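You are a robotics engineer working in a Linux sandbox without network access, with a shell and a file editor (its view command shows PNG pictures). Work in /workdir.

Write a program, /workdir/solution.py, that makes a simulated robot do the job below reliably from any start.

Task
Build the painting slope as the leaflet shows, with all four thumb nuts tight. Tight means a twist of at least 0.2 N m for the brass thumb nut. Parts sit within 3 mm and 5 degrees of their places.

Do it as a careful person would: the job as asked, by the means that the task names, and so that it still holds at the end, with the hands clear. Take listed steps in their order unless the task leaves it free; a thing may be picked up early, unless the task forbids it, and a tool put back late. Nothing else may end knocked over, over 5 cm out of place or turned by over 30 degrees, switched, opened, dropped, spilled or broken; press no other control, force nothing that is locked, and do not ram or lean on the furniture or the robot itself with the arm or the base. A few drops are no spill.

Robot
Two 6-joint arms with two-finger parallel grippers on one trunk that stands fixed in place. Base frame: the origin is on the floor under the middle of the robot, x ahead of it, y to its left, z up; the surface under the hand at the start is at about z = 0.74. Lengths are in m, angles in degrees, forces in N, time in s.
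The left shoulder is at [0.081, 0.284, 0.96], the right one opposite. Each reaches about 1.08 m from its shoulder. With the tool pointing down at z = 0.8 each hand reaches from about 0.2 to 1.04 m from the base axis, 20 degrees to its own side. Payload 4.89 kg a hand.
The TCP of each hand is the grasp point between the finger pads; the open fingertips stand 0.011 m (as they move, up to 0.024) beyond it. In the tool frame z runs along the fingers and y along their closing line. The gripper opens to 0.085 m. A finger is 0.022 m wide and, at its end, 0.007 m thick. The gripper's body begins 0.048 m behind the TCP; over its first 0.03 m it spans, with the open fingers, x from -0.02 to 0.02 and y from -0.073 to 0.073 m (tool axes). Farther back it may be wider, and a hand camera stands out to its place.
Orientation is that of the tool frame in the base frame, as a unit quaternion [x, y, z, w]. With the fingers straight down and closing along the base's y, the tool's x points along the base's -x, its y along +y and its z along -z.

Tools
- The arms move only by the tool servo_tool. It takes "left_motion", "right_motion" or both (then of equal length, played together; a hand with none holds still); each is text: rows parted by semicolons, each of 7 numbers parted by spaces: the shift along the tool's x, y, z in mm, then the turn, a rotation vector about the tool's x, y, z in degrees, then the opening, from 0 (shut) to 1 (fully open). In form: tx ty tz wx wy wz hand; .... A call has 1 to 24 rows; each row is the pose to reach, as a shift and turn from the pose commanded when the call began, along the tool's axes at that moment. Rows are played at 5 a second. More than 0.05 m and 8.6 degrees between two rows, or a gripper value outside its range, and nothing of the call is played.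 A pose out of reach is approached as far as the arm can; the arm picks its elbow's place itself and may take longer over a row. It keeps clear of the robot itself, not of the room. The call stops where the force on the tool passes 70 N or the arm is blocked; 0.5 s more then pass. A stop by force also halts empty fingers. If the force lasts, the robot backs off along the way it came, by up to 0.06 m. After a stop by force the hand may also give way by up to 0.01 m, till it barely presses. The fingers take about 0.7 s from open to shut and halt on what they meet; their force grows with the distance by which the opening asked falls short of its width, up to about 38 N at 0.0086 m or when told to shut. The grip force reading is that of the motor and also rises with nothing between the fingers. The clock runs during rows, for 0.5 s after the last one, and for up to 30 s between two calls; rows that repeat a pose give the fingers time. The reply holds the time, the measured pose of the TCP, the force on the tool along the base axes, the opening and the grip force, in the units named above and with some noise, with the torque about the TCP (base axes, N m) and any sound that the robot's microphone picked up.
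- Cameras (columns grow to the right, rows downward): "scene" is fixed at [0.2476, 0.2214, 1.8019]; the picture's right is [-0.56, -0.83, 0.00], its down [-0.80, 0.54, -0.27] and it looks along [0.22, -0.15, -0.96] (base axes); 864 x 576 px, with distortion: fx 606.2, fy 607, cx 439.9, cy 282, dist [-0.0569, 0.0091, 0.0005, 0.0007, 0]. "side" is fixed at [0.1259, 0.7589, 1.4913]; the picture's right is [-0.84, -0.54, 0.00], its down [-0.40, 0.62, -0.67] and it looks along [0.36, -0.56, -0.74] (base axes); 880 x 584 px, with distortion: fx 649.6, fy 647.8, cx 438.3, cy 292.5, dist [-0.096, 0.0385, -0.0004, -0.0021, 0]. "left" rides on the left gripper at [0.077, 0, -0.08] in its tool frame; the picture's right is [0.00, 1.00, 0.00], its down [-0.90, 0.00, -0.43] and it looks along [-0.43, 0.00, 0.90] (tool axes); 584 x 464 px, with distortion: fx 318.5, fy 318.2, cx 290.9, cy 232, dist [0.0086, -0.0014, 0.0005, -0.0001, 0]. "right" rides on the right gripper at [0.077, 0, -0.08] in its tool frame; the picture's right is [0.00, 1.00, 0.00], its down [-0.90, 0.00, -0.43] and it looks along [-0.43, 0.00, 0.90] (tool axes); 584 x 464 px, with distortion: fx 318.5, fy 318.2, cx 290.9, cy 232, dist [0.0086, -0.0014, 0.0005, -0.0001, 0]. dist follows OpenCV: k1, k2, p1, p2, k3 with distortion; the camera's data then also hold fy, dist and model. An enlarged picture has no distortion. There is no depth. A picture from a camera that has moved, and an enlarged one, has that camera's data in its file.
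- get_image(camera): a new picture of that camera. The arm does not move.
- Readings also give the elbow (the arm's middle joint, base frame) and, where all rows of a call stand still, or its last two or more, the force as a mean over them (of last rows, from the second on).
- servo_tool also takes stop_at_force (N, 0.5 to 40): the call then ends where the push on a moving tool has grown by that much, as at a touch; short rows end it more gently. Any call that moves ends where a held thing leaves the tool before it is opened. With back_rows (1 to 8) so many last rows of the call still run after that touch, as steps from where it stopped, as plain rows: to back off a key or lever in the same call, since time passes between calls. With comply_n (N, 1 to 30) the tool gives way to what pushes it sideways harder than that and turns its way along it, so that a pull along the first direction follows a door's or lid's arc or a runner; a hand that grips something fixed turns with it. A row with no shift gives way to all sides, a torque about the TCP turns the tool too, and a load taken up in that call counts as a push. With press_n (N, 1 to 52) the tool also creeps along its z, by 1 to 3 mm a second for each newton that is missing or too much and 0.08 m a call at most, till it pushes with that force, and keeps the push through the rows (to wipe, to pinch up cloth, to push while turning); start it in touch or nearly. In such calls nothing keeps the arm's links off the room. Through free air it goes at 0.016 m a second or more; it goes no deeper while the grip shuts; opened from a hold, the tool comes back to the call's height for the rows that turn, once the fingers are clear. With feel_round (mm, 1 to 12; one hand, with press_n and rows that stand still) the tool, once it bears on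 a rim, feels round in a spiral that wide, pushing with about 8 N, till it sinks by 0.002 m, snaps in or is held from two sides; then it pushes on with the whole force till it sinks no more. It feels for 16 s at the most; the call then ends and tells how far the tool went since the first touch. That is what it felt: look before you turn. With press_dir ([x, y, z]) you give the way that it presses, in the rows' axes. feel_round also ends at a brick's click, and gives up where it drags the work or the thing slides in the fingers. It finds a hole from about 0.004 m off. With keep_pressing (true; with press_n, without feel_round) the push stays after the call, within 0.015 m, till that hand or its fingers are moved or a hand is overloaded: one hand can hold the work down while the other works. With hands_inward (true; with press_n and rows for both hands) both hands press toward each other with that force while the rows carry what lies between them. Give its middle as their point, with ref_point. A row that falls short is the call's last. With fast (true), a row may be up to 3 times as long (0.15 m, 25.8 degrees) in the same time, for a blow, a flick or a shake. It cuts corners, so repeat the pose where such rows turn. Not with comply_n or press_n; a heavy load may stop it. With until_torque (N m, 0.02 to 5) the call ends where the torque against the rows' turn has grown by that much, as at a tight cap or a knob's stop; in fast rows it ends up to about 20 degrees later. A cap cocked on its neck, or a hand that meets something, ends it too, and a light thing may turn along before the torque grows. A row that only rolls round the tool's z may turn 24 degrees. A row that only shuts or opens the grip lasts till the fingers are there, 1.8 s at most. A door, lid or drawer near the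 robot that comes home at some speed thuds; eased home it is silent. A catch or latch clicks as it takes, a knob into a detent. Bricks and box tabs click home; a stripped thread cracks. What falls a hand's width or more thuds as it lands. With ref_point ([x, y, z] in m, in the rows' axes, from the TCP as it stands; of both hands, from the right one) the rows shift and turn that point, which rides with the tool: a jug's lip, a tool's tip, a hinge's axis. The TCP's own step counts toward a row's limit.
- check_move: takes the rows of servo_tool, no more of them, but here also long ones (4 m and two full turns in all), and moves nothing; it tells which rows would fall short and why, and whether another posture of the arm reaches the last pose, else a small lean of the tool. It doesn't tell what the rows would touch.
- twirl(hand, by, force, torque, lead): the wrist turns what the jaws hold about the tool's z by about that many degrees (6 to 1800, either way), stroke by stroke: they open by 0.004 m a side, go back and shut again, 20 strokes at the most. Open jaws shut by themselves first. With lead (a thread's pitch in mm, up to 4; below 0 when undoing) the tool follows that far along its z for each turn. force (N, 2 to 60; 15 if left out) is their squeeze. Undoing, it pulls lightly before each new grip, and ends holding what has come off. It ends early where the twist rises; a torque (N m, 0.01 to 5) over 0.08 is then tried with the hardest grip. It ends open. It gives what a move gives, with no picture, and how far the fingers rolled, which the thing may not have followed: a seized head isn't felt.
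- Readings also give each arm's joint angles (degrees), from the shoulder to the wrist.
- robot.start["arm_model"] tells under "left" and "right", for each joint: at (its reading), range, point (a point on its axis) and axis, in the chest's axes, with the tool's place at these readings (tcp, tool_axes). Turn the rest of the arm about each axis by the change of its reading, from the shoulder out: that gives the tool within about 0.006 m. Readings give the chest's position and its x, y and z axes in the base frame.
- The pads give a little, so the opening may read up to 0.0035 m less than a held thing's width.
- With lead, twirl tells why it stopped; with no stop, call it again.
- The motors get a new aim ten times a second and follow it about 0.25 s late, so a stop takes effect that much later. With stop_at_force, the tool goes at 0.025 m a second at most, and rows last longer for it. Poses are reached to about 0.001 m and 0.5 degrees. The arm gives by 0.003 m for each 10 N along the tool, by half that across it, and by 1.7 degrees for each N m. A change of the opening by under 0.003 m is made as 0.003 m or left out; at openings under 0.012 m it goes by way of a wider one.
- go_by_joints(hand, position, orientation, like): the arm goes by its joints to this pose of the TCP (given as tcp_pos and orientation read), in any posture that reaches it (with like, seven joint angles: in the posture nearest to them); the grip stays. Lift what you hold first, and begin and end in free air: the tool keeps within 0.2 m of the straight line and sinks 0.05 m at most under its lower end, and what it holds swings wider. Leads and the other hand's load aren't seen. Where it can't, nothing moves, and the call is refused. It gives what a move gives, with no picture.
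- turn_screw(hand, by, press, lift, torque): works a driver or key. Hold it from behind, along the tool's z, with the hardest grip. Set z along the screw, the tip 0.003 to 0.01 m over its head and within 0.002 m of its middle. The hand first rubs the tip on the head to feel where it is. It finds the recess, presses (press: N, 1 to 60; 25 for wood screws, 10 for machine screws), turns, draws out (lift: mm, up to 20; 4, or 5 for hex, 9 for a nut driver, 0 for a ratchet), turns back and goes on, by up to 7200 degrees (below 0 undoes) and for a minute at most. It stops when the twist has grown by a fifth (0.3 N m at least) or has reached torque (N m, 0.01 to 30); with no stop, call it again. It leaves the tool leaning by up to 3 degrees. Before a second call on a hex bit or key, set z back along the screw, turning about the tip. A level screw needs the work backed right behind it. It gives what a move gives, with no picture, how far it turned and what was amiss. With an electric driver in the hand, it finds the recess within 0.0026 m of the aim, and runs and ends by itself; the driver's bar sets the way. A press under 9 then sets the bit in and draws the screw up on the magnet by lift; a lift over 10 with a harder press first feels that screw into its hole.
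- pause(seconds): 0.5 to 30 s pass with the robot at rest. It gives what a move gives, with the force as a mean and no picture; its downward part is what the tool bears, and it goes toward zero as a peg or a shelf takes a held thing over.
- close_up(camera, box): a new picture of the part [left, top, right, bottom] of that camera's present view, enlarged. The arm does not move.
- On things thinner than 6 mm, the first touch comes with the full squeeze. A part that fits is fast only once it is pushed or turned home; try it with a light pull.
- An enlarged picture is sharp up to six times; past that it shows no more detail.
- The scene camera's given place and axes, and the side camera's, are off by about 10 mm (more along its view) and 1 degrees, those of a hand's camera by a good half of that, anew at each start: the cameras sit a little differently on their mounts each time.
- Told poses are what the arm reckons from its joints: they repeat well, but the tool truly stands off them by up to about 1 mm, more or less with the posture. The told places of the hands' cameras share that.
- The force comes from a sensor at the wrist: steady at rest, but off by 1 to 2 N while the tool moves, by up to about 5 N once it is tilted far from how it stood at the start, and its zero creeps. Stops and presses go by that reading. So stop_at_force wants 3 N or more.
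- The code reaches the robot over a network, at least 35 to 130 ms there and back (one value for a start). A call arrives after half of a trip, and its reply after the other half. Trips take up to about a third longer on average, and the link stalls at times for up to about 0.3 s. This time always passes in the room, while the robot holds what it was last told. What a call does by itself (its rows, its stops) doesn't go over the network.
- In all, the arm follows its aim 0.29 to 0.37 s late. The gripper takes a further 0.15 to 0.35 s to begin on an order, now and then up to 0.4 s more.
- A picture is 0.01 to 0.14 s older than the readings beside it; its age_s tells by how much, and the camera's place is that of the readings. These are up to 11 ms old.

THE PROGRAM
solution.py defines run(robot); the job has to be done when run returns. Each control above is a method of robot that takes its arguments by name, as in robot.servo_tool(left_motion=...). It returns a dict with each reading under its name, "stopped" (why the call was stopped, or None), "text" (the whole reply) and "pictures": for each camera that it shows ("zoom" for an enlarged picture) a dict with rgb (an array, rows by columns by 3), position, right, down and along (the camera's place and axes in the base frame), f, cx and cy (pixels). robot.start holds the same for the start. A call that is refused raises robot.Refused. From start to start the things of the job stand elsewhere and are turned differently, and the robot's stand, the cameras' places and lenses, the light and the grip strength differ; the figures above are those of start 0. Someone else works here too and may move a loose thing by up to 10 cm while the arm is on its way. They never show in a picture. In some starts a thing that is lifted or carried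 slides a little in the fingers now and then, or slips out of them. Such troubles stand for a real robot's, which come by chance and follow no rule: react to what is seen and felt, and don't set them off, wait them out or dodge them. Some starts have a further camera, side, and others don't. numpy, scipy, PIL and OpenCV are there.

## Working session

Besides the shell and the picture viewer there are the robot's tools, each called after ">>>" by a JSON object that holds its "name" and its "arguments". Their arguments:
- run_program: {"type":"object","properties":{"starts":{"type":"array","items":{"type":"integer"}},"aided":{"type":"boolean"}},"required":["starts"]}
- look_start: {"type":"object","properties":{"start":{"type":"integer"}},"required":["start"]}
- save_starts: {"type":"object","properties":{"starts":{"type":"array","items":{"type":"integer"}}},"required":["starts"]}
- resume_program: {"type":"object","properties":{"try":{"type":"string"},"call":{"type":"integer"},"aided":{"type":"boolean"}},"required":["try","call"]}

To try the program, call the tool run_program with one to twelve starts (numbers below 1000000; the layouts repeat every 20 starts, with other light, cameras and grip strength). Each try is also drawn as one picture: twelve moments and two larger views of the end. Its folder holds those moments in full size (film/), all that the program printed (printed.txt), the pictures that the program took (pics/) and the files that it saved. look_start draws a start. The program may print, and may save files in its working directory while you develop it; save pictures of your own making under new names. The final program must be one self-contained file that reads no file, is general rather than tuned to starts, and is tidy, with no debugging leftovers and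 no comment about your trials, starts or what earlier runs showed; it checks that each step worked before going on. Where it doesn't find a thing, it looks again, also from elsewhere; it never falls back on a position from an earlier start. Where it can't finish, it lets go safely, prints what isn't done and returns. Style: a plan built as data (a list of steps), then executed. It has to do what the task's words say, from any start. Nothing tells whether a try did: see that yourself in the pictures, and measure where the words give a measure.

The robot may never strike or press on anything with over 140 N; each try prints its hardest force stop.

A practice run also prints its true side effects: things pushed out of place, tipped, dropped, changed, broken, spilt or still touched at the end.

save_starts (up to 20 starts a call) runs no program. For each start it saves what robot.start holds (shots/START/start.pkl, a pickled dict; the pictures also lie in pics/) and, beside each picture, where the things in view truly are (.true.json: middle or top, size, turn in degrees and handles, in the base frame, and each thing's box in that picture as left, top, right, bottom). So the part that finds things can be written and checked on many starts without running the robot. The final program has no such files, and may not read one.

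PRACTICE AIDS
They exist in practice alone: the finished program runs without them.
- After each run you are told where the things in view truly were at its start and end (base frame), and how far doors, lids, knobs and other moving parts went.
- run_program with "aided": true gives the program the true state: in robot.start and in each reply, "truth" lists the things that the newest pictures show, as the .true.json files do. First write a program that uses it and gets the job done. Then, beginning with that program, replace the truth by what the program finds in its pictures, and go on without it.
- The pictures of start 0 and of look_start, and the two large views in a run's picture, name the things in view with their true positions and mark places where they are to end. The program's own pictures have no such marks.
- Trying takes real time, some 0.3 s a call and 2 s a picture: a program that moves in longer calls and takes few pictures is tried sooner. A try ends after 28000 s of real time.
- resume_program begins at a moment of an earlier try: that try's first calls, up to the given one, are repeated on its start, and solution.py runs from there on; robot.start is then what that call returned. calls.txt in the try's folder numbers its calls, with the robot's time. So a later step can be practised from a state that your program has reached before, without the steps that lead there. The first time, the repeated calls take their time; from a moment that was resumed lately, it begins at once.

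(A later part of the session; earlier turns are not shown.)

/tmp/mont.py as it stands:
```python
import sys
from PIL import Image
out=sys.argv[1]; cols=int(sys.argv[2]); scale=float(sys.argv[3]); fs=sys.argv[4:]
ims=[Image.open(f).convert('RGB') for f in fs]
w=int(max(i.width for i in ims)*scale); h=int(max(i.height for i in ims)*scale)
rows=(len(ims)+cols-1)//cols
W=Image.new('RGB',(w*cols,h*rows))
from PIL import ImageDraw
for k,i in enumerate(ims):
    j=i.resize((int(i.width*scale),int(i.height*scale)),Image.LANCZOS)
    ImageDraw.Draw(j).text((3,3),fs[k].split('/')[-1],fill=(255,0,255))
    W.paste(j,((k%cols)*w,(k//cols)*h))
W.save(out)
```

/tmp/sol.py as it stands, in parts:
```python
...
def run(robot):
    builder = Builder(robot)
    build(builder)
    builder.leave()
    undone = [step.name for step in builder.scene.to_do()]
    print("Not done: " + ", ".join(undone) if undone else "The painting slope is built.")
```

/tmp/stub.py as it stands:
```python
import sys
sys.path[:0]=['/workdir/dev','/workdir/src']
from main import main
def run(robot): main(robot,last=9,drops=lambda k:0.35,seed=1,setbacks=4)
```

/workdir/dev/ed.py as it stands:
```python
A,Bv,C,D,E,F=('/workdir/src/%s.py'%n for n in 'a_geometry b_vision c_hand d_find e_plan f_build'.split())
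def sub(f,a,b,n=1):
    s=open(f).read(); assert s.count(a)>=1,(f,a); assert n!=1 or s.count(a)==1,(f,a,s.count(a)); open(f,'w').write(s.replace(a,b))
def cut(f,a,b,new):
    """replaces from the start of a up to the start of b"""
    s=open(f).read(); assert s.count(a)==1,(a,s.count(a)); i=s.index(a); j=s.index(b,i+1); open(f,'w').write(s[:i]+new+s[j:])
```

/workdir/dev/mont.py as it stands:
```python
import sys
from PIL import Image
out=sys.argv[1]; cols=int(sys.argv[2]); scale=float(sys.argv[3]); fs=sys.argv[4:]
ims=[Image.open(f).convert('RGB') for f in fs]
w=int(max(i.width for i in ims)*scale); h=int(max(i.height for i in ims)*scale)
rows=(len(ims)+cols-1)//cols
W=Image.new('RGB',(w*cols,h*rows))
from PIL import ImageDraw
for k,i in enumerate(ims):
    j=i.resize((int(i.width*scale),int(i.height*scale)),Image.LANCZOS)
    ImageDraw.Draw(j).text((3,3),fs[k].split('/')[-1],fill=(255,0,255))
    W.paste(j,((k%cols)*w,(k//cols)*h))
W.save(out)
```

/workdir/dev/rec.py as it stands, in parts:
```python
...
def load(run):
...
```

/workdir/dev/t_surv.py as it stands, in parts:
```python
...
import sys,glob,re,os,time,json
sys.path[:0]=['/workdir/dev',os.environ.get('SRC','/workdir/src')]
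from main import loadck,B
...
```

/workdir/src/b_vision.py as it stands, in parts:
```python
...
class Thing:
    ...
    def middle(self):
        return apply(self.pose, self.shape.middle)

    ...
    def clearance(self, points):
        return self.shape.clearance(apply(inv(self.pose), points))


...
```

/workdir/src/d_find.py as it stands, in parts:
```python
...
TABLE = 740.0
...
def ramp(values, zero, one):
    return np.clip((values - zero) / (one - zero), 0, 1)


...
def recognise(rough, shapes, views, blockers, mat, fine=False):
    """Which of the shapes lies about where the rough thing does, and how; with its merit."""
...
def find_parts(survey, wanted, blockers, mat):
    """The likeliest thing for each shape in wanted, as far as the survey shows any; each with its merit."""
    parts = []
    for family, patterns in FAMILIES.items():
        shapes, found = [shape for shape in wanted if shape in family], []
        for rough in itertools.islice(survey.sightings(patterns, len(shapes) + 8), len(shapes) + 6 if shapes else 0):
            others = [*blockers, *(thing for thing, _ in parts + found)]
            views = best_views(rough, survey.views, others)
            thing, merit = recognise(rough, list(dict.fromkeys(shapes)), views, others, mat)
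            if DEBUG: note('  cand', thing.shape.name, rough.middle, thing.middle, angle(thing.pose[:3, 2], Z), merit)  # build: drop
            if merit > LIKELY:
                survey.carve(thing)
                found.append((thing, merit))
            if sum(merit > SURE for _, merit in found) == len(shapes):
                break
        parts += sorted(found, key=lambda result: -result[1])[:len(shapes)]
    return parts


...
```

```bash
cd /workdir && paste <(cut -c1-62 /tmp/b22.txt | awk '{printf "%-64s\n",$0}') <(cut -c1-90 /tmp/b22_old.txt); python dev/t_surv.py 022 114 457 2>&1 | grep -A0 "cand\|loose\|022" | cut -c1-150
```

```text
022_start100 97 16 11s                                          	022_start100 97 16 20s  
022_start100 175 16 23s   MISS[thin rail [322.0, 246.0, 751.0]  	022_start100 175 16 16s  
022_start100 313 16 12s                                         	022_start100 313 16 13s  
022_start100 368 16 9s                                          	022_start100 368 16 10s  
022_start100 480 16 12s                                         	022_start100 480 16 13s  
022_start100 538 16 10s                                         	022_start100 538 16 11s  
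022_start100 726 16 9s                                          	022_start100 726 16 11s  
022_start101 96 16 18s   MISS[nut [446.0, -258.0, 752.0] tilt   	022_start101 96 16 20s  
022_start101 215 16 18s                                         	022_start101 215 16 15s  
022_start101 318 16 14s                                         	022_start101 318 16 15s  
022_start101 414 16 12s                                         	022_start101 414 16 12s  
022_start101 571 16 16s                                         	022_start101 571 16 20s   MISS[nut [445.0, -258.0, 752.0] tilt 48] false[nut [802.0, -488.
022_start101 656 16 15s                                         	022_start101 656 16 12s  
022_start101 698 16 18s   MISS[nut [445.0, -258.0, 751.0] tilt  	022_start101 698 16 19s  
022_start101 861 16 13s                                         	022_start101 861 16 19s  
022_start111 97 16 13s                                          	022_start111 97 16 18s  
022_start111 228 16 9s                                          	022_start111 228 16 10s  
022_start111 309 16 11s                                         	022_start111 309 16 12s  
022_start111 460 16 11s                                         	022_start111 460 16 12s  
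022_start111 543 16 12s                                         	022_start111 543 16 13s  
022_start111 629 16 9s                                          	022_start111 629 16 12s  
022_start111 680 16 9s                                          	022_start111 680 16 10s  
022_start111 761 16 15s                                         	022_start111 761 16 15s  
022_start112 170 16 9s                                          	022_start112 170 16 10s  
022_start112 314 16 9s                                          	022_start112 314 16 10s  
022_start112 392 16 18s                                         	022_start112 392 16 19s  
022_start112 566 16 10s                                         	022_start112 566 16 11s  
022_start112 648 16 10s                                         	022_start112 648 16 9s  
022_start114 72 16 16s                                          	022_start114 72 16 16s  
022_start114 125 16 12s                                         	022_start114 125 16 12s  
022_start114 231 16 13s                                         	022_start114 231 16 13s  
022_start114 330 16 13s                                         	022_start114 330 16 13s  
022_start114 378 16 15s                                         	022_start114 378 16 15s   MISS[slat [687.0, 161.0, 811.0] tilt 20] false[slat [701.0, -457
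022_start114 457 16 12s   MISS[slat [727.0, 129.0, 812.0] tilt  	022_start114 457 16 18s   MISS[slat [727.0, 129.0, 812.0] tilt 92] false[slat [700.0, -475
022_start114 537 16 16s   MISS[slat [727.0, 129.0, 812.0] tilt  	022_start114 537 16 16s   MISS[slat [727.0, 129.0, 812.0] tilt 92] false[slat [705.0, -492
022_start114 616 16 20s   MISS[slat [727.0, 129.0, 812.0] tilt  	022_start114 616 16 16s   MISS[slat [727.0, 129.0, 812.0] tilt 92] false[slat [726.0, -464
022_start114 693 16 18s   MISS[slat [727.0, 129.0, 812.0] tilt  	022_start114 693 16 15s   MISS[slat [727.0, 129.0, 812.0] tilt 92] false[slat [698.0, -490
022_start114 735 16 15s   MISS[slat [727.0, 129.0, 812.0] tilt  	022_start114 735 16 15s   MISS[slat [727.0, 129.0, 812.0] tilt 92] false[slat [713.0, -500
022_start114 777 16 16s   MISS[slat [727.0, 129.0, 812.0] tilt  	022_start114 777 16 15s   MISS[slat [727.0, 129.0, 812.0] tilt 92] false[slat [701.0, -458
022_start114 818 16 11s   MISS[slat [727.0, 129.0, 812.0] tilt  	022_start114 818 16 16s   MISS[slat [727.0, 129.0, 812.0] tilt 92] false[slat [737.0, -500
022_start114 859 16 16s   MISS[slat [727.0, 129.0, 812.0] tilt  	022_start114 859 16 15s   MISS[slat [727.0, 129.0, 812.0] tilt 92] false[slat [550.0, -309
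022_start114 903 16 16s   MISS[slat [727.0, 129.0, 812.0] tilt  	022_start114 903 16 16s   MISS[slat [727.0, 129.0, 812.0] tilt 92] false[slat [711.0, -457
022_start116 70 15 10s                                          	022_start116 70 15 11s  
022_start116 224 16 10s   MISS[slat [717.0, 268.0, 792.0] tilt  	022_start116 224 16 13s   MISS[slat [717.0, 268.0, 792.0] tilt 19] false[slat [707.0, -441
022_start116 324 15 10s                                         	022_start116 324 15 9s  
022_start116 401 16 9s                                          	
022_start116 507 15 11s                                         	
022_start116 595 16 19s                                         	
022_start116 732 15 10s   MISS[thin rail [595.0, -870.0, 746.0  	
022_start116 849 16 10s                                         	
022_start116 907 15 9s                                          	
022_start116 1070 16 8s                                         	
022_start116 1236 15 7s                                         	
022_start116 1290 16 9s                                         	
022_start116 1350 15 9s                                         	
022_start117 122 16 12s                                         	
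022_start117 265 16 8s                                          	
022_start117 367 16 9s                                          	
022_start117 462 16 14s   false[thin rail [506.0, 55.0, 782.0]  	
022_start117 504 16 12s                                         	
022_start117 544 16 14s   false[thin rail [509.0, 44.0, 786.0]  	
  cand slat [633.2  458.05 751.5 ] [632.25 457.46 753.33] 0.52 0.96
--
  cand slat [ 702.88 -492.62  757.63] [ 708.49 -488.94  753.58] 69.6 0.71
  loose slat [634.06 312.49 753.06] 0.15 0.47
  loose thick ledge [510.47  99.19 760.69] 0.52 90.46
  loose thin rail [457.59  99.03 754.92] 0.25 90.5
  loose nut [ 498.58 -235.75  756.06] 2.78 -54.13
  loose nut [ 485.65 -106.86  755.88] 2.98 -175.86
  loose nut [ 693.47 -252.56  755.92] 1.77 -140.25
  loose nut [ 616.42 -229.75  756.33] 2.07 0.02
  loose slat [637.94 353.74 753.37] 0.28 -179.72
  loose slat [632.25 457.46 753.33] 0.52 -6.91
  loose slat [ 708.49 -488.94  753.58] 69.6 0.07
--
022_start114 457 16 16s   MISS[slat [727.0, 129.0, 812.0] tilt 92] false[slat [708.0, -489.0, 754.0]]
```

```bash
cd /workdir && grep "^==\|DROP\|: " runs/022_start114/out.txt | sed -n 1,40p | cut -c1-140; python - <<'E'
import sys; sys.path[:0]=['dev','src']
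from rec import load
L=load('runs/022_start114'); Q=[q for q in L if 457<q['n']<=495]
print([(q['n'],q['file']) for q in Q])
import subprocess
subprocess.run(['python','dev/mont.py','pics/o.png','3','1']+['runs/022_start114/'+Q[i]['file'] for i in (1,2,5,9,11,14)])
E
```

```text
== 0 cheek 1 call 0 lost real 0 cpu 0
== 0 cheek 1 call 54  real 111 cpu 25
DROP cheek 26/33 [657.49 141.46 814.88] call 69
cheek 1: dropped
== 0 cheek 1 call 72 lost real 159 cpu 26
== 0 cheek 1 call 109  real 236 cpu 42
cheek 1: the cheek did not come up
== 0 cheek 1 call 125 lost real 302 cpu 43
== 0 cheek 1 call 163  real 426 cpu 57
cheek 1: in place
== 1 cheek 2 call 189  real 479 cpu 58
cheek 2: in place
== 2 tie bar call 213  real 522 cpu 60
DROP tie bar 53/58 [664.45  61.65 845.26] call 228
tie bar: dropped
== 2 tie bar call 231 lost real 556 cpu 64
== 2 tie bar call 270  real 627 cpu 80
tie bar: in place
== 3 slat 1 call 310  real 718 cpu 86
DROP slat 50/58 [683.81 165.49 845.27] call 327
slat 1: dropped
== 3 slat 1 call 330 lost real 755 cpu 88
== 3 slat 1 call 368  real 812 cpu 100
slat 1: the fingers missed the slat
== 3 slat 1 call 378 lost real 829 cpu 102
== 3 slat 1 call 415  real 889 cpu 115
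slat 1: in place
== 4 slat 2 call 439  real 942 cpu 117
DROP slat 9/67 [632.96 457.79 822.42] call 454
slat 2: dropped
== 4 slat 2 call 457 lost real 985 cpu 119
== 4 slat 2 call 495  real 1077 cpu 137
slat 2: in place
== 5 slat 3 call 520  real 1148 cpu 140
DROP slat 33/56 [636.59 314.94 825.11] call 534
slat 3: dropped
== 5 slat 3 call 537 lost real 1190 cpu 142
== 5 slat 3 call 574  real 1280 cpu 165
slat 3: in place
== 6 slat 4 call 599  real 1352 cpu 167
[(464, 'pics/514_right.png'), (466, 'pics/516_right.png'), (468, 'pics/518_right.png'), (470, 'pics/521_right.png'), (473, 'pics/524_left.png'), (475, 'pics/526_left.png'), (477, 'pics/528_left.png'), (479, 'pics/530_left.png'), (481, 'pics/532_left.png'), (483, 'pics/534_left.png'), (485, 'pics/536_left.png'), (487, 'pics/538_left.png'), (489, 'pics/540_left.png'), (491, 'pics/542_left.png'), (493, 'pics/544_left.png'), (495, 'pics/546_left.png')]
```

View /workdir/pics/o.png

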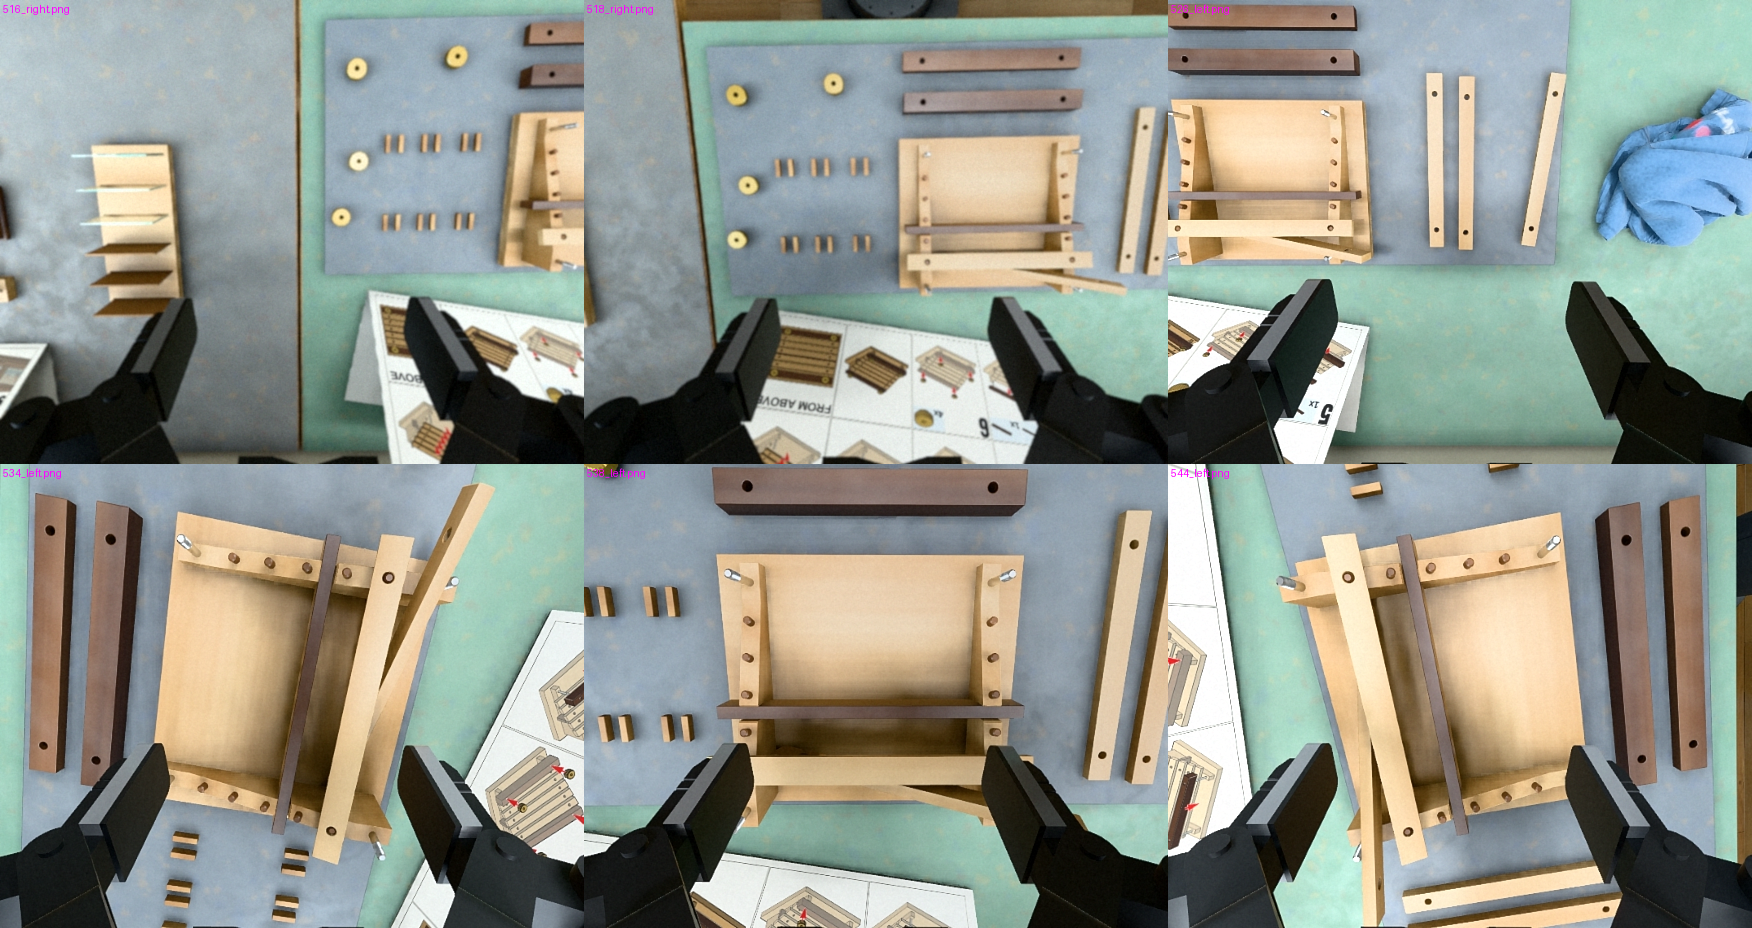

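```bash
cd /workdir && cat > /tmp/e2.py <<'E'
import sys; sys.path.insert(0,'/workdir/dev')
from ed import *
sub(D,'''            thing, merit = recognise(rough, list(dict.fromkeys(shapes)), views, others, mat)
''','''            thing, merit = recognise(rough, list(dict.fromkeys(shapes)), views, others, mat)
            merit -= 0.2 * ramp(mat.clearance([(*thing.middle[:2], TABLE)])[0], 40, 90)     # other things lie there
''')
E
python /tmp/e2.py; pkill -f t_surv; (for a in "114 378" "114 457" "116 224" "116 732"; do for s in 0 1 2; do SEED=$s python dev/t_surv.py 022 $a | grep "^022"; done; done > /tmp/c1.txt &); for a in "101 96" "101 698" "101 571" "100 175"; do for s in 0 1 2; do SEED=$s python dev/t_surv.py 022 $a | grep "^022"; done; done; cat /tmp/c1.txt
```

```text
022_start101 96 16 17s  
022_start101 96 16 20s  
022_start101 96 16 18s  
022_start101 698 16 17s  
022_start101 698 16 21s  
022_start101 698 16 19s  
022_start101 571 16 17s  
022_start101 571 16 15s  
022_start101 571 16 14s  
022_start100 175 16 24s   MISS[thin rail [322.0, 246.0, 751.0] tilt 27] false[tie bar [328.0, 255.0, 802.0]]
022_start100 175 16 13s  
022_start100 175 16 24s  
022_start114 378 16 17s   MISS[slat [687.0, 161.0, 811.0] tilt 20]
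022_start114 378 16 16s   MISS[slat [687.0, 161.0, 811.0] tilt 20]
022_start114 378 16 14s  
022_start114 457 16 16s   MISS[slat [727.0, 129.0, 812.0] tilt 92] false[slat [708.0, -489.0, 754.0]]
022_start114 457 16 16s   MISS[slat [727.0, 129.0, 812.0] tilt 92] false[slat [709.0, -489.0, 754.0]]
022_start114 457 16 18s   MISS[slat [727.0, 129.0, 812.0] tilt 92] false[slat [717.0, -489.0, 754.0]]
022_start116 224 16 9s  
022_start116 224 16 10s  
022_start116 224 16 11s  
022_start116 732 15 9s   MISS[thin rail [595.0, -870.0, 746.0] tilt 0]
022_start116 732 15 9s   MISS[thin rail [595.0, -870.0, 746.0] tilt 0]
022_start116 732 15 9s   MISS[thin rail [595.0, -870.0, 746.0] tilt 0]
```

```bash
cd /workdir && cp solution.py /tmp/solution_027.py && cat dev/stub.py && cp dev/stub.py solution.py && rm -rf /tmp/src_v7 && cp -r src /tmp/src_v7; df -h /workdir | tail -1
```

```text
import sys; sys.path[:0]=['/workdir/dev','/workdir/src']
from main import main
def run(robot): main(robot,setbacks=4)
/dev/vda        252G  6.7G   75G   9% /
```

>>> {"name": "run_program", "arguments": {"starts": [218,307,312,300,302,306,313,316,317]}}

```text
start 218: the program ran to its end; ended at 2220 s after 757 calls; force stops 0; side effects: none; picture: runs/028_start218/film.png
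truly, at the start (base frame, m): slope base middle [0.665, -0.045, 0.758], turned -90.0 degrees; sloping cheek middle [0.65, -0.22, 0.793], turned -90.0 degrees; sloping cheek middle [0.65, -0.275, 0.793], turned -90.0 degrees; notched tie bar middle [0.65, -0.325, 0.761], turned 0.0 degrees; beech slat middle [0.64, 0.118, 0.753], turned 0.0 degrees; beech slat middle [0.64, 0.167, 0.753], turned 0.0 degrees; beech slat middle [0.64, 0.216, 0.753], turned 0.0 degrees; beech slat middle [0.64, 0.265, 0.753], turned 0.0 degrees; beech slat middle [0.579, 0.33, 0.753], turned -166.0 degrees; thick ledge middle [0.515, -0.045, 0.761], turned -90.0 degrees; thin rail middle [0.455, 0.031, 0.755], turned 99.0 degrees; brass thumb nut middle [0.5, -0.38, 0.756], turned 90.0 degrees; brass thumb nut middle [0.425, -0.237, 0.75], turned -83.0 degrees; brass thumb nut middle [0.63, -0.38, 0.756], turned 90.0 degrees; brass thumb nut middle [0.647, -0.43, 0.753], turned 174.0 degrees; clear pane middle [0.647, -0.695, 0.777], turned -90.0 degrees
truly, at the end (base frame, m): slope base middle [0.665, -0.045, 0.758], turned -90.0 degrees; sloping cheek middle [0.665, -0.135, 0.8], turned -90.0 degrees; sloping cheek middle [0.665, 0.045, 0.8], turned -90.0 degrees; notched tie bar middle [0.679, -0.045, 0.789], turned 90.0 degrees; beech slat middle [0.611, -0.045, 0.791], turned -90.0 degrees; beech slat middle [0.637, -0.045, 0.798], turned -90.0 degrees; beech slat middle [0.664, -0.045, 0.805], turned -90.0 degrees; beech slat middle [0.69, -0.045, 0.812], turned -90.0 degrees; beech slat middle [0.716, -0.045, 0.819], turned 90.0 degrees; thick ledge middle [0.583, -0.045, 0.795], turned -90.0 degrees; thin rail middle [0.747, -0.046, 0.825], turned -90.0 degrees; brass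 thumb nut middle [0.583, -0.135, 0.814], turned 119.0 degrees; brass thumb nut middle [0.747, -0.135, 0.838], turned -48.0 degrees; brass thumb nut middle [0.583, 0.045, 0.814], turned 107.0 degrees; brass thumb nut middle [0.747, 0.044, 0.838], turned 30.0 degrees; clear pane middle [0.605, -0.695, 0.777], turned -90.0 degrees

start 307: the program ran to its end; ended at 1671 s after 488 calls; force stops 0; side effects: none; picture: runs/028_start307/film.png
truly, at the start (base frame, m): slope base middle [0.752, -0.018, 0.757], turned 93.0 degrees; sloping cheek middle [0.65, -0.17, 0.793], turned -90.0 degrees; sloping cheek middle [0.65, -0.225, 0.793], turned -90.0 degrees; notched tie bar middle [0.65, -0.275, 0.761], turned 0.0 degrees; beech slat middle [0.64, 0.168, 0.753], turned 0.0 degrees; beech slat middle [0.64, 0.217, 0.753], turned 0.0 degrees; beech slat middle [0.64, 0.266, 0.753], turned 0.0 degrees; beech slat middle [0.64, 0.315, 0.753], turned 0.0 degrees; beech slat middle [0.64, 0.364, 0.753], turned 0.0 degrees; thick ledge middle [0.512, 0.022, 0.761], turned 84.0 degrees; thin rail middle [0.462, 0.005, 0.755], turned -90.0 degrees; brass thumb nut middle [0.5, -0.33, 0.756], turned 90.0 degrees; brass thumb nut middle [0.743, -0.329, 0.756], turned 27.0 degrees; brass thumb nut middle [0.605, -0.368, 0.756], turned 0.0 degrees; brass thumb nut middle [0.795, -0.317, 0.749], turned 89.0 degrees; grey drawing board middle [0.61, 0.01, 0.748], turned -90.0 degrees
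truly, at the end (base frame, m): slope base middle [0.753, -0.018, 0.757], turned 93.0 degrees; sloping cheek middle [0.759, -0.108, 0.799], turned -87.0 degrees; sloping cheek middle [0.749, 0.072, 0.799], turned -87.0 degrees; notched tie bar middle [0.767, -0.017, 0.787], turned 93.0 degrees; beech slat middle [0.7, -0.021, 0.791], turned -87.0 degrees; beech slat middle [0.726, -0.02, 0.797], turned -87.0 degrees; beech slat middle [0.752, -0.018, 0.804], turned -87.0 degrees; beech slat middle [0.779, -0.017, 0.811], turned -87.0 degrees; beech slat middle [0.805, -0.015, 0.817], turned -87.0 degrees; thick ledge middle [0.672, -0.022, 0.795], turned -87.0 degrees; thin rail middle [0.837, -0.013, 0.822], turned -87.0 degrees; brass thumb nut middle [0.678, -0.112, 0.814], turned 117.0 degrees; brass thumb nut middle [0.842, -0.103, 0.835], turned 51.0 degrees; brass thumb nut middle [0.667, 0.067, 0.814], turned 26.0 degrees; brass thumb nut middle [0.832, 0.076, 0.835], turned 121.0 degrees; clear pane middle [0.605, -0.645, 0.777], turned -90.0 degrees

start 312: the program ran to its end; ended at 1625 s after 500 calls; force stops 0; side effects: none; picture: runs/028_start312/film.png
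truly, at the start (base frame, m): slope base middle [0.649, 0.025, 0.757], turned -5.0 degrees; sloping cheek middle [0.599, -0.175, 0.793], turned -89.0 degrees; sloping cheek middle [0.6, -0.23, 0.793], turned -89.0 degrees; notched tie bar middle [0.601, -0.28, 0.761], turned 1.0 degrees; beech slat middle [0.586, 0.162, 0.753], turned 1.0 degrees; beech slat middle [0.586, 0.211, 0.753], turned 1.0 degrees; beech slat middle [0.585, 0.26, 0.753], turned 1.0 degrees; beech slat middle [0.585, 0.309, 0.753], turned 1.0 degrees; beech slat middle [0.584, 0.358, 0.753], turned 1.0 degrees; thick ledge middle [0.463, -0.002, 0.761], turned -89.0 degrees; thin rail middle [0.41, -0.002, 0.755], turned -89.0 degrees; brass thumb nut middle [0.451, -0.337, 0.756], turned 91.0 degrees; brass thumb nut middle [0.656, -0.336, 0.756], turned 95.0 degrees; brass thumb nut middle [0.581, -0.336, 0.756], turned 91.0 degrees; brass thumb nut middle [0.389, -0.302, 0.756], turned -13.0 degrees; grey drawing board middle [0.558, 0.004, 0.748], turned -89.0 degrees
truly, at the end (base frame, m): slope base middle [0.649, 0.024, 0.757], turned -5.0 degrees; sloping cheek middle [0.74, 0.015, 0.798], turned -5.0 degrees; sloping cheek middle [0.56, 0.032, 0.8], turned -5.0 degrees; notched tie bar middle [0.651, 0.037, 0.788], turned -5.0 degrees; beech slat middle [0.645, -0.031, 0.79], turned -5.0 degrees; beech slat middle [0.648, -0.004, 0.797], turned -5.0 degrees; beech slat middle [0.65, 0.022, 0.804], turned -5.0 degrees; beech slat middle [0.653, 0.048, 0.811], turned -5.0 degrees; beech slat middle [0.655, 0.074, 0.818], turned -5.0 degrees; thick ledge middle [0.643, -0.059, 0.794], turned 175.0 degrees; thin rail middle [0.658, 0.104, 0.824], turned -5.0 degrees; brass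 thumb nut middle [0.553, -0.05, 0.814], turned 106.0 degrees; brass thumb nut middle [0.568, 0.113, 0.838], turned 107.0 degrees; brass thumb nut middle [0.748, 0.097, 0.836], turned 113.0 degrees; brass thumb nut middle [0.732, -0.066, 0.812], turned 6.0 degrees; clear pane middle [0.555, -0.645, 0.777], turned -90.0 degrees

start 300: the program ran to its end; ended at 2064 s after 670 calls; force stops 0; side effects: none; picture: runs/028_start300/film.png
truly, at the start (base frame, m): slope base middle [0.565, 0.105, 0.758], turned -90.0 degrees; sloping cheek middle [0.55, -0.07, 0.793], turned -90.0 degrees; sloping cheek middle [0.55, -0.125, 0.793], turned -90.0 degrees; notched tie bar middle [0.55, -0.175, 0.761], turned 0.0 degrees; beech slat middle [0.54, 0.268, 0.753], turned 0.0 degrees; beech slat middle [0.54, 0.317, 0.753], turned 0.0 degrees; beech slat middle [0.54, 0.366, 0.753], turned 0.0 degrees; beech slat middle [0.54, 0.415, 0.753], turned 0.0 degrees; beech slat middle [0.461, 0.486, 0.753], turned 171.0 degrees; thick ledge middle [0.415, 0.105, 0.761], turned -90.0 degrees; thin rail middle [0.322, 0.246, 0.751], turned -92.0 degrees; brass thumb nut middle [0.4, -0.23, 0.756], turned 90.0 degrees; brass thumb nut middle [0.348, -0.138, 0.756], turned -74.0 degrees; brass thumb nut middle [0.53, -0.23, 0.756], turned 90.0 degrees; brass thumb nut middle [0.661, -0.214, 0.756], turned -143.0 degrees; grey drawing board middle [0.51, 0.11, 0.748], turned -90.0 degrees
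truly, at the end (base frame, m): slope base middle [0.565, 0.105, 0.758], turned -90.0 degrees; sloping cheek middle [0.565, 0.015, 0.8], turned -90.0 degrees; sloping cheek middle [0.565, 0.195, 0.8], turned -90.0 degrees; notched tie bar middle [0.578, 0.105, 0.789], turned 90.0 degrees; beech slat middle [0.616, 0.105, 0.819], turned 90.0 degrees; beech slat middle [0.537, 0.105, 0.798], turned -90.0 degrees; beech slat middle [0.563, 0.105, 0.805], turned -90.0 degrees; beech slat middle [0.589, 0.105, 0.812], turned -90.0 degrees; beech slat middle [0.511, 0.105, 0.791], turned 90.0 degrees; thick ledge middle [0.483, 0.105, 0.795], turned -90.0 degrees; thin rail middle [0.646, 0.105, 0.825], turned 90.0 degrees; brass thumb nut middle [0.483, 0.015, 0.814], turned 111.0 degrees; brass thumb nut middle [0.483, 0.195, 0.814], turned -52.0 degrees; brass thumb nut middle [0.647, 0.015, 0.838], turned 116.0 degrees; brass thumb nut middle [0.647, 0.195, 0.838], turned -121.0 degrees; blue painting shirt middle [0.545, 0.65, 0.77], its own corners (two of the hem, then the upper outer ends) [[0.622, 0.629, 0.742], [0.556, 0.679, 0.744], [0.557, 0.736, 0.741], [0.6, 0.561, 0.741]], the middle of its top edge [0.446, 0.675, 0.749], 18% lying open

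start 302: the program ran to its end; ended at 1631 s after 486 calls; force stops 0; side effects: none; picture: runs/028_start302/film.png
truly, at the start (base frame, m): slope base middle [0.665, -0.045, 0.758], turned -90.0 degrees; sloping cheek middle [0.65, -0.22, 0.793], turned -90.0 degrees; sloping cheek middle [0.65, -0.275, 0.793], turned -90.0 degrees; notched tie bar middle [0.65, -0.325, 0.761], turned 0.0 degrees; beech slat middle [0.64, 0.118, 0.753], turned 0.0 degrees; beech slat middle [0.64, 0.167, 0.753], turned 0.0 degrees; beech slat middle [0.518, 0.215, 0.753], turned 174.0 degrees; beech slat middle [0.64, 0.265, 0.753], turned 0.0 degrees; beech slat middle [0.64, 0.314, 0.753], turned 0.0 degrees; thick ledge middle [0.515, -0.045, 0.761], turned -90.0 degrees; thin rail middle [0.462, -0.045, 0.755], turned -90.0 degrees; brass thumb nut middle [0.5, -0.38, 0.756], turned 90.0 degrees; brass thumb nut middle [0.443, -0.349, 0.756], turned 51.0 degrees; brass thumb nut middle [0.621, -0.372, 0.756], turned -103.0 degrees; brass thumb nut middle [0.597, -0.429, 0.749], turned -93.0 degrees; grey drawing board middle [0.61, -0.04, 0.748], turned -90.0 degrees
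truly, at the end (base frame, m): slope base middle [0.665, -0.045, 0.758], turned -90.0 degrees; sloping cheek middle [0.665, -0.135, 0.8], turned -90.0 degrees; sloping cheek middle [0.665, 0.045, 0.8], turned -90.0 degrees; notched tie bar middle [0.679, -0.045, 0.789], turned 90.0 degrees; beech slat middle [0.611, -0.045, 0.791], turned -90.0 degrees; beech slat middle [0.637, -0.045, 0.798], turned -90.0 degrees; beech slat middle [0.716, -0.045, 0.819], turned 90.0 degrees; beech slat middle [0.664, -0.045, 0.805], turned -90.0 degrees; beech slat middle [0.69, -0.045, 0.812], turned -90.0 degrees; thick ledge middle [0.583, -0.045, 0.795], turned -90.0 degrees; thin rail middle [0.747, -0.045, 0.825], turned -90.0 degrees; brass thumb nut middle [0.583, 0.045, 0.814], turned 114.0 degrees; brass thumb nut middle [0.583, -0.135, 0.814], turned 83.0 degrees; brass thumb nut middle [0.747, -0.135, 0.838], turned -80.0 degrees; brass thumb nut middle [0.747, 0.045, 0.838], turned -69.0 degrees; clear pane middle [0.605, -0.695, 0.777], turned -90.0 degrees

start 306: the program ran to its end; ended at 1653 s after 484 calls; force stops 0; side effects: none; picture: runs/028_start306/film.png
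truly, at the start (base frame, m): slope base middle [0.571, -0.002, 0.758], turned -175.0 degrees; sloping cheek middle [0.548, -0.172, 0.793], turned -88.0 degrees; sloping cheek middle [0.549, -0.227, 0.793], turned -88.0 degrees; notched tie bar middle [0.551, -0.277, 0.761], turned 2.0 degrees; beech slat middle [0.528, 0.165, 0.753], turned 2.0 degrees; beech slat middle [0.527, 0.214, 0.753], turned 2.0 degrees; beech slat middle [0.473, 0.255, 0.753], turned 177.0 degrees; beech slat middle [0.524, 0.312, 0.753], turned 2.0 degrees; beech slat middle [0.522, 0.361, 0.753], turned 2.0 degrees; thick ledge middle [0.408, -0.001, 0.761], turned -88.0 degrees; thin rail middle [0.355, -0.003, 0.755], turned -88.0 degrees; brass thumb nut middle [0.402, -0.337, 0.756], turned 92.0 degrees; brass thumb nut middle [0.68, -0.365, 0.756], turned -52.0 degrees; brass thumb nut middle [0.511, -0.332, 0.756], turned 12.0 degrees; brass thumb nut middle [0.38, -0.255, 0.756], turned -125.0 degrees; grey drawing board middle [0.502, 0.006, 0.748], turned -88.0 degrees
truly, at the end (base frame, m): slope base middle [0.571, -0.002, 0.758], turned -175.0 degrees; sloping cheek middle [0.481, -0.009, 0.8], turned -175.0 degrees; sloping cheek middle [0.66, 0.006, 0.8], turned -175.0 degrees; notched tie bar middle [0.571, -0.014, 0.789], turned 5.0 degrees; beech slat middle [0.566, 0.053, 0.791], turned 5.0 degrees; beech slat middle [0.568, 0.027, 0.798], turned 5.0 degrees; beech slat middle [0.575, -0.052, 0.819], turned -175.0 degrees; beech slat middle [0.57, 0.0, 0.805], turned 5.0 degrees; beech slat middle [0.573, -0.026, 0.812], turned 5.0 degrees; thick ledge middle [0.563, 0.081, 0.795], turned -175.0 degrees; thin rail middle [0.577, -0.083, 0.825], turned -175.0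 degrees; brass thumb nut middle [0.474, 0.073, 0.814], turned 121.0 degrees; brass thumb nut middle [0.667, -0.075, 0.838], turned -19.0 degrees; brass thumb nut middle [0.488, -0.091, 0.838], turned 45.0 degrees; brass thumb nut middle [0.653, 0.088, 0.814], turned -94.0 degrees; clear pane middle [0.505, -0.645, 0.777], turned -90.0 degrees

start 313: the program ran to its end; ended at 1738 s after 505 calls; force stops 0; side effects: none; picture: runs/028_start313/film.png
truly, at the start (base frame, m): slope base middle [0.659, -0.057, 0.758], turned 20.0 degrees; sloping cheek middle [0.6, -0.22, 0.793], turned -90.0 degrees; sloping cheek middle [0.6, -0.275, 0.793], turned -90.0 degrees; notched tie bar middle [0.6, -0.325, 0.761], turned 0.0 degrees; beech slat middle [0.59, 0.118, 0.753], turned 0.0 degrees; beech slat middle [0.664, 0.359, 0.744], turned -179.0 degrees; beech slat middle [0.498, 0.2, 0.753], turned -5.0 degrees; beech slat middle [0.59, 0.265, 0.753], turned 0.0 degrees; beech slat middle [0.59, 0.314, 0.753], turned 0.0 degrees; thick ledge middle [0.465, -0.045, 0.761], turned -90.0 degrees; thin rail middle [0.412, -0.045, 0.755], turned -90.0 degrees; brass thumb nut middle [0.45, -0.38, 0.756], turned 90.0 degrees; brass thumb nut middle [0.678, -0.429, 0.749], turned 19.0 degrees; brass thumb nut middle [0.568, -0.394, 0.756], turned -62.0 degrees; brass thumb nut middle [0.694, -0.37, 0.756], turned 69.0 degrees; grey drawing board middle [0.56, -0.04, 0.748], turned -90.0 degrees
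truly, at the end (base frame, m): slope base middle [0.656, -0.057, 0.758], turned 19.0 degrees; sloping cheek middle [0.571, -0.086, 0.8], turned -161.0 degrees; sloping cheek middle [0.741, -0.028, 0.8], turned -161.0 degrees; notched tie bar middle [0.66, -0.069, 0.789], turned 19.0 degrees; beech slat middle [0.647, -0.03, 0.798], turned 19.0 degrees; beech slat middle [0.638, -0.005, 0.791], turned -161.0 degrees; beech slat middle [0.672, -0.105, 0.819], turned 19.0 degrees; beech slat middle [0.656, -0.055, 0.805], turned 19.0 degrees; beech slat middle [0.664, -0.08, 0.812], turned 19.0 degrees; thick ledge middle [0.629, 0.02, 0.795], turned -161.0 degrees; thin rail middle [0.682, -0.134, 0.825], turned -161.0 degrees; brass thumb nut middle [0.544, -0.008, 0.814], turned 120.0 degrees; brass thumb nut middle [0.767, -0.105, 0.838], turned 93.0 degrees; brass thumb nut middle [0.714, 0.05, 0.814], turned -28.0 degrees; brass thumb nut middle [0.597, -0.164, 0.838], turned 100.0 degrees; clear pane middle [0.555, -0.695, 0.777], turned -90.0 degrees

start 316: the program ran to its end; ended at 1196 s after 527 calls; force stops 0; side effects: none; picture: runs/028_start316/film.png
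truly, at the start (base frame, m): slope base middle [0.749, 0.138, 0.757], turned -82.0 degrees; sloping cheek middle [0.65, -0.02, 0.793], turned -90.0 degrees; sloping cheek middle [0.65, -0.075, 0.793], turned -90.0 degrees; notched tie bar middle [0.591, -0.105, 0.761], turned -178.0 degrees; beech slat middle [0.64, 0.318, 0.753], turned 0.0 degrees; beech slat middle [0.64, 0.367, 0.753], turned 0.0 degrees; beech slat middle [0.64, 0.416, 0.753], turned 0.0 degrees; beech slat middle [0.64, 0.465, 0.753], turned 0.0 degrees; beech slat middle [0.66, 0.545, 0.752], turned -167.0 degrees; thick ledge middle [0.515, 0.155, 0.761], turned -90.0 degrees; thin rail middle [0.462, 0.155, 0.755], turned -90.0 degrees; brass thumb nut middle [0.5, -0.18, 0.756], turned 90.0 degrees; brass thumb nut middle [0.683, -0.197, 0.756], turned -119.0 degrees; brass thumb nut middle [0.62, -0.161, 0.756], turned 99.0 degrees; brass thumb nut middle [0.784, -0.203, 0.756], turned 132.0 degrees; grey drawing board middle [0.61, 0.16, 0.748], turned -90.0 degrees
truly, at the end (base frame, m): slope base middle [0.749, 0.141, 0.757], turned -81.0 degrees; sloping cheek middle [0.736, 0.23, 0.799], turned -81.0 degrees; sloping cheek middle [0.763, 0.052, 0.799], turned -81.0 degrees; notched tie bar middle [0.763, 0.143, 0.787], turned 99.0 degrees; beech slat middle [0.748, 0.14, 0.804], turned -81.0 degrees; beech slat middle [0.666, 0.228, 0.791], turned -65.0 degrees; beech slat middle [0.8, 0.148, 0.817], turned -81.0 degrees; beech slat middle [0.774, 0.144, 0.811], turned -81.0 degrees; beech slat middle [0.722, 0.136, 0.798], turned 99.0 degrees; thick ledge middle [0.515, 0.155, 0.761], turned -90.0 degrees; thin rail middle [0.462, 0.155, 0.755], turned -90.0 degrees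; brass thumb nut middle [0.5, -0.18, 0.756], turned 90.0 degrees; brass thumb nut middle [0.683, -0.197, 0.756], turned -119.0 degrees; brass thumb nut middle [0.62, -0.161, 0.756], turned 99.0 degrees; brass thumb nut middle [0.784, -0.203, 0.756], turned 132.0 degrees; blue painting shirt middle [0.645, 0.7, 0.77], its own corners (two of the hem, then the upper outer ends) [[0.722, 0.679, 0.742], [0.656, 0.729, 0.744], [0.657, 0.786, 0.741], [0.7, 0.611, 0.741]], the middle of its top edge [0.546, 0.725, 0.749], 18% lying open

start 317: the program ran to its end; ended at 1654 s after 491 calls; force stops 0; side effects: none; picture: runs/028_start317/film.png
truly, at the start (base frame, m): slope base middle [0.731, 0.036, 0.757], turned 1.0 degrees; sloping cheek middle [0.647, -0.115, 0.793], turned -88.0 degrees; sloping cheek middle [0.648, -0.17, 0.793], turned -88.0 degrees; notched tie bar middle [0.65, -0.22, 0.761], turned 2.0 degrees; beech slat middle [0.627, 0.222, 0.753], turned 2.0 degrees; beech slat middle [0.545, 0.275, 0.753], turned 1.0 degrees; beech slat middle [0.624, 0.32, 0.753], turned 2.0 degrees; beech slat middle [0.639, 0.366, 0.753], turned 6.0 degrees; beech slat middle [0.577, 0.418, 0.753], turned 0.0 degrees; thick ledge middle [0.507, 0.056, 0.761], turned -88.0 degrees; thin rail middle [0.454, 0.054, 0.755], turned -88.0 degrees; brass thumb nut middle [0.501, -0.279, 0.756], turned 92.0 degrees; brass thumb nut middle [0.439, -0.186, 0.756], turned 101.0 degrees; brass thumb nut middle [0.631, -0.276, 0.756], turned 92.0 degrees; brass thumb nut middle [0.48, -0.16, 0.756], turned -81.0 degrees; grey drawing board middle [0.602, 0.064, 0.748], turned -88.0 degrees
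truly, at the end (base frame, m): slope base middle [0.728, 0.036, 0.757], turned -1.0 degrees; sloping cheek middle [0.638, 0.037, 0.8], turned 179.0 degrees; sloping cheek middle [0.818, 0.035, 0.798], turned 179.0 degrees; notched tie bar middle [0.728, 0.023, 0.788], turned -1.0 degrees; beech slat middle [0.729, 0.09, 0.79], turned -1.0 degrees; beech slat middle [0.728, -0.015, 0.818], turned -1.0 degrees; beech slat middle [0.728, 0.038, 0.804], turned -1.0 degrees; beech slat middle [0.729, 0.064, 0.797], turned -1.0 degrees; beech slat middle [0.728, 0.011, 0.811], turned -1.0 degrees; thick ledge middle [0.729, 0.118, 0.794], turned -1.0 degrees; thin rail middle [0.727, -0.046, 0.824], turned -1.0 degrees; brass thumb nut middle [0.64, 0.119, 0.814], turned 111.0 degrees; brass thumb nut middle [0.637, -0.045, 0.838], turned 126.0 degrees; brass thumb nut middle [0.817, -0.047, 0.836], turned 117.0 degrees; brass thumb nut middle [0.819, 0.117, 0.811], turned -59.0 degrees; clear pane middle [0.605, -0.595, 0.777], turned -90.0 degrees
```

```bash
cd /workdir && awk '/== 7 slat 5/{f=1} f' runs/028_start316/out.txt | grep -v "stays\|loose" | cut -c1-170 | head -150
```

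```text
== 7 slat 5 call 313  real 831 cpu 125
inspected right slat 0.37 [ 705.69 -417.79  819.64] [-0.56 -1.63  0.7 ] 71.61
slat 5: the slat is not where it was seen
== 7 slat 5 call 318 lost real 844 cpu 126
work found 0.76 [-0.16 -0.1  -0.35 -0.28  0.23 -0.16]
== 7 slat 5 call 352  real 931 cpu 155
inspected left slat 0.95 [665.03 228.19 792.5 ] [ 0.88 -0.62  0.22] 10.75
grasp left 681.03 True 32 [-35.     0.    24.84   0.     0.     0.  ] -64.15 10.75
again 0.94 0.95 [ 0.13 -0.09 -0.08 -0.11 -0.07  0.01]
gap 19.9 20 [-0.44 -0.27  0.71]
slat 5: the slat did not come up
== 7 slat 5 call 368 lost real 978 cpu 156
work found 0.77 [ 0.75 -0.04  0.48 -0.16  0.15 -0.29]
== 7 slat 5 call 406  real 1072 cpu 183
inspected left slat 0.95 [666.11 228.53 792.52] [-0.1  -0.17  0.33] 11.22
grasp left 741.51 True 26 [ 10.    -0.    24.84   0.     0.   180.  ] -64.14 11.22
again 0.94 0.92 [ 0.09  0.09 -0.23  0.13 -0.08 -0.  ]
gap 19.9 20 [-0.19 -0.49  0.86]
slat 5: the slat did not come up
== 7 slat 5 call 421 lost real 1120 cpu 185
work found 0.76 [-0.47  1.05  0.02 -0.08  0.03  0.11]
== 7 slat 5 call 456  real 1197 cpu 205
inspected right slat 0.86 [665.22 227.91 792.36] [ 0.2  -0.26  0.17] 11.78
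grasp right 963.35 True 32 [-15.     0.    24.84   0.     0.   180.  ] 115.67 11.78
again 0.83 0.97 [-0.05 -0.23 -0.02  0.02 -0.02  0.12]
gap 19.9 20 [ 0.83  0.44 -0.03]
slat 5: the slat did not come up
== 7 slat 5 call 470 lost real 1236 cpu 207
work found 0.76 [ 0.55 -0.26  0.51 -0.17 -0.05  0.01]
== 7 slat 5 call 507  real 1322 cpu 232
inspected left slat 0.96 [666.21 226.82 792.25] [ 0.25 -0.25  0.29] 11.25
grasp left 1132.23 True 32 [-35.     0.    24.84   0.     0.     0.  ] -64.25 11.25
again 0.95 0.96 [-0.13 -0.18 -0.35 -0.16  0.09 -0.01]
gap 19.9 20 [-0.46 -0.45  0.99]
slat 5: the slat did not come up
UNDONE ['slat 5']
```

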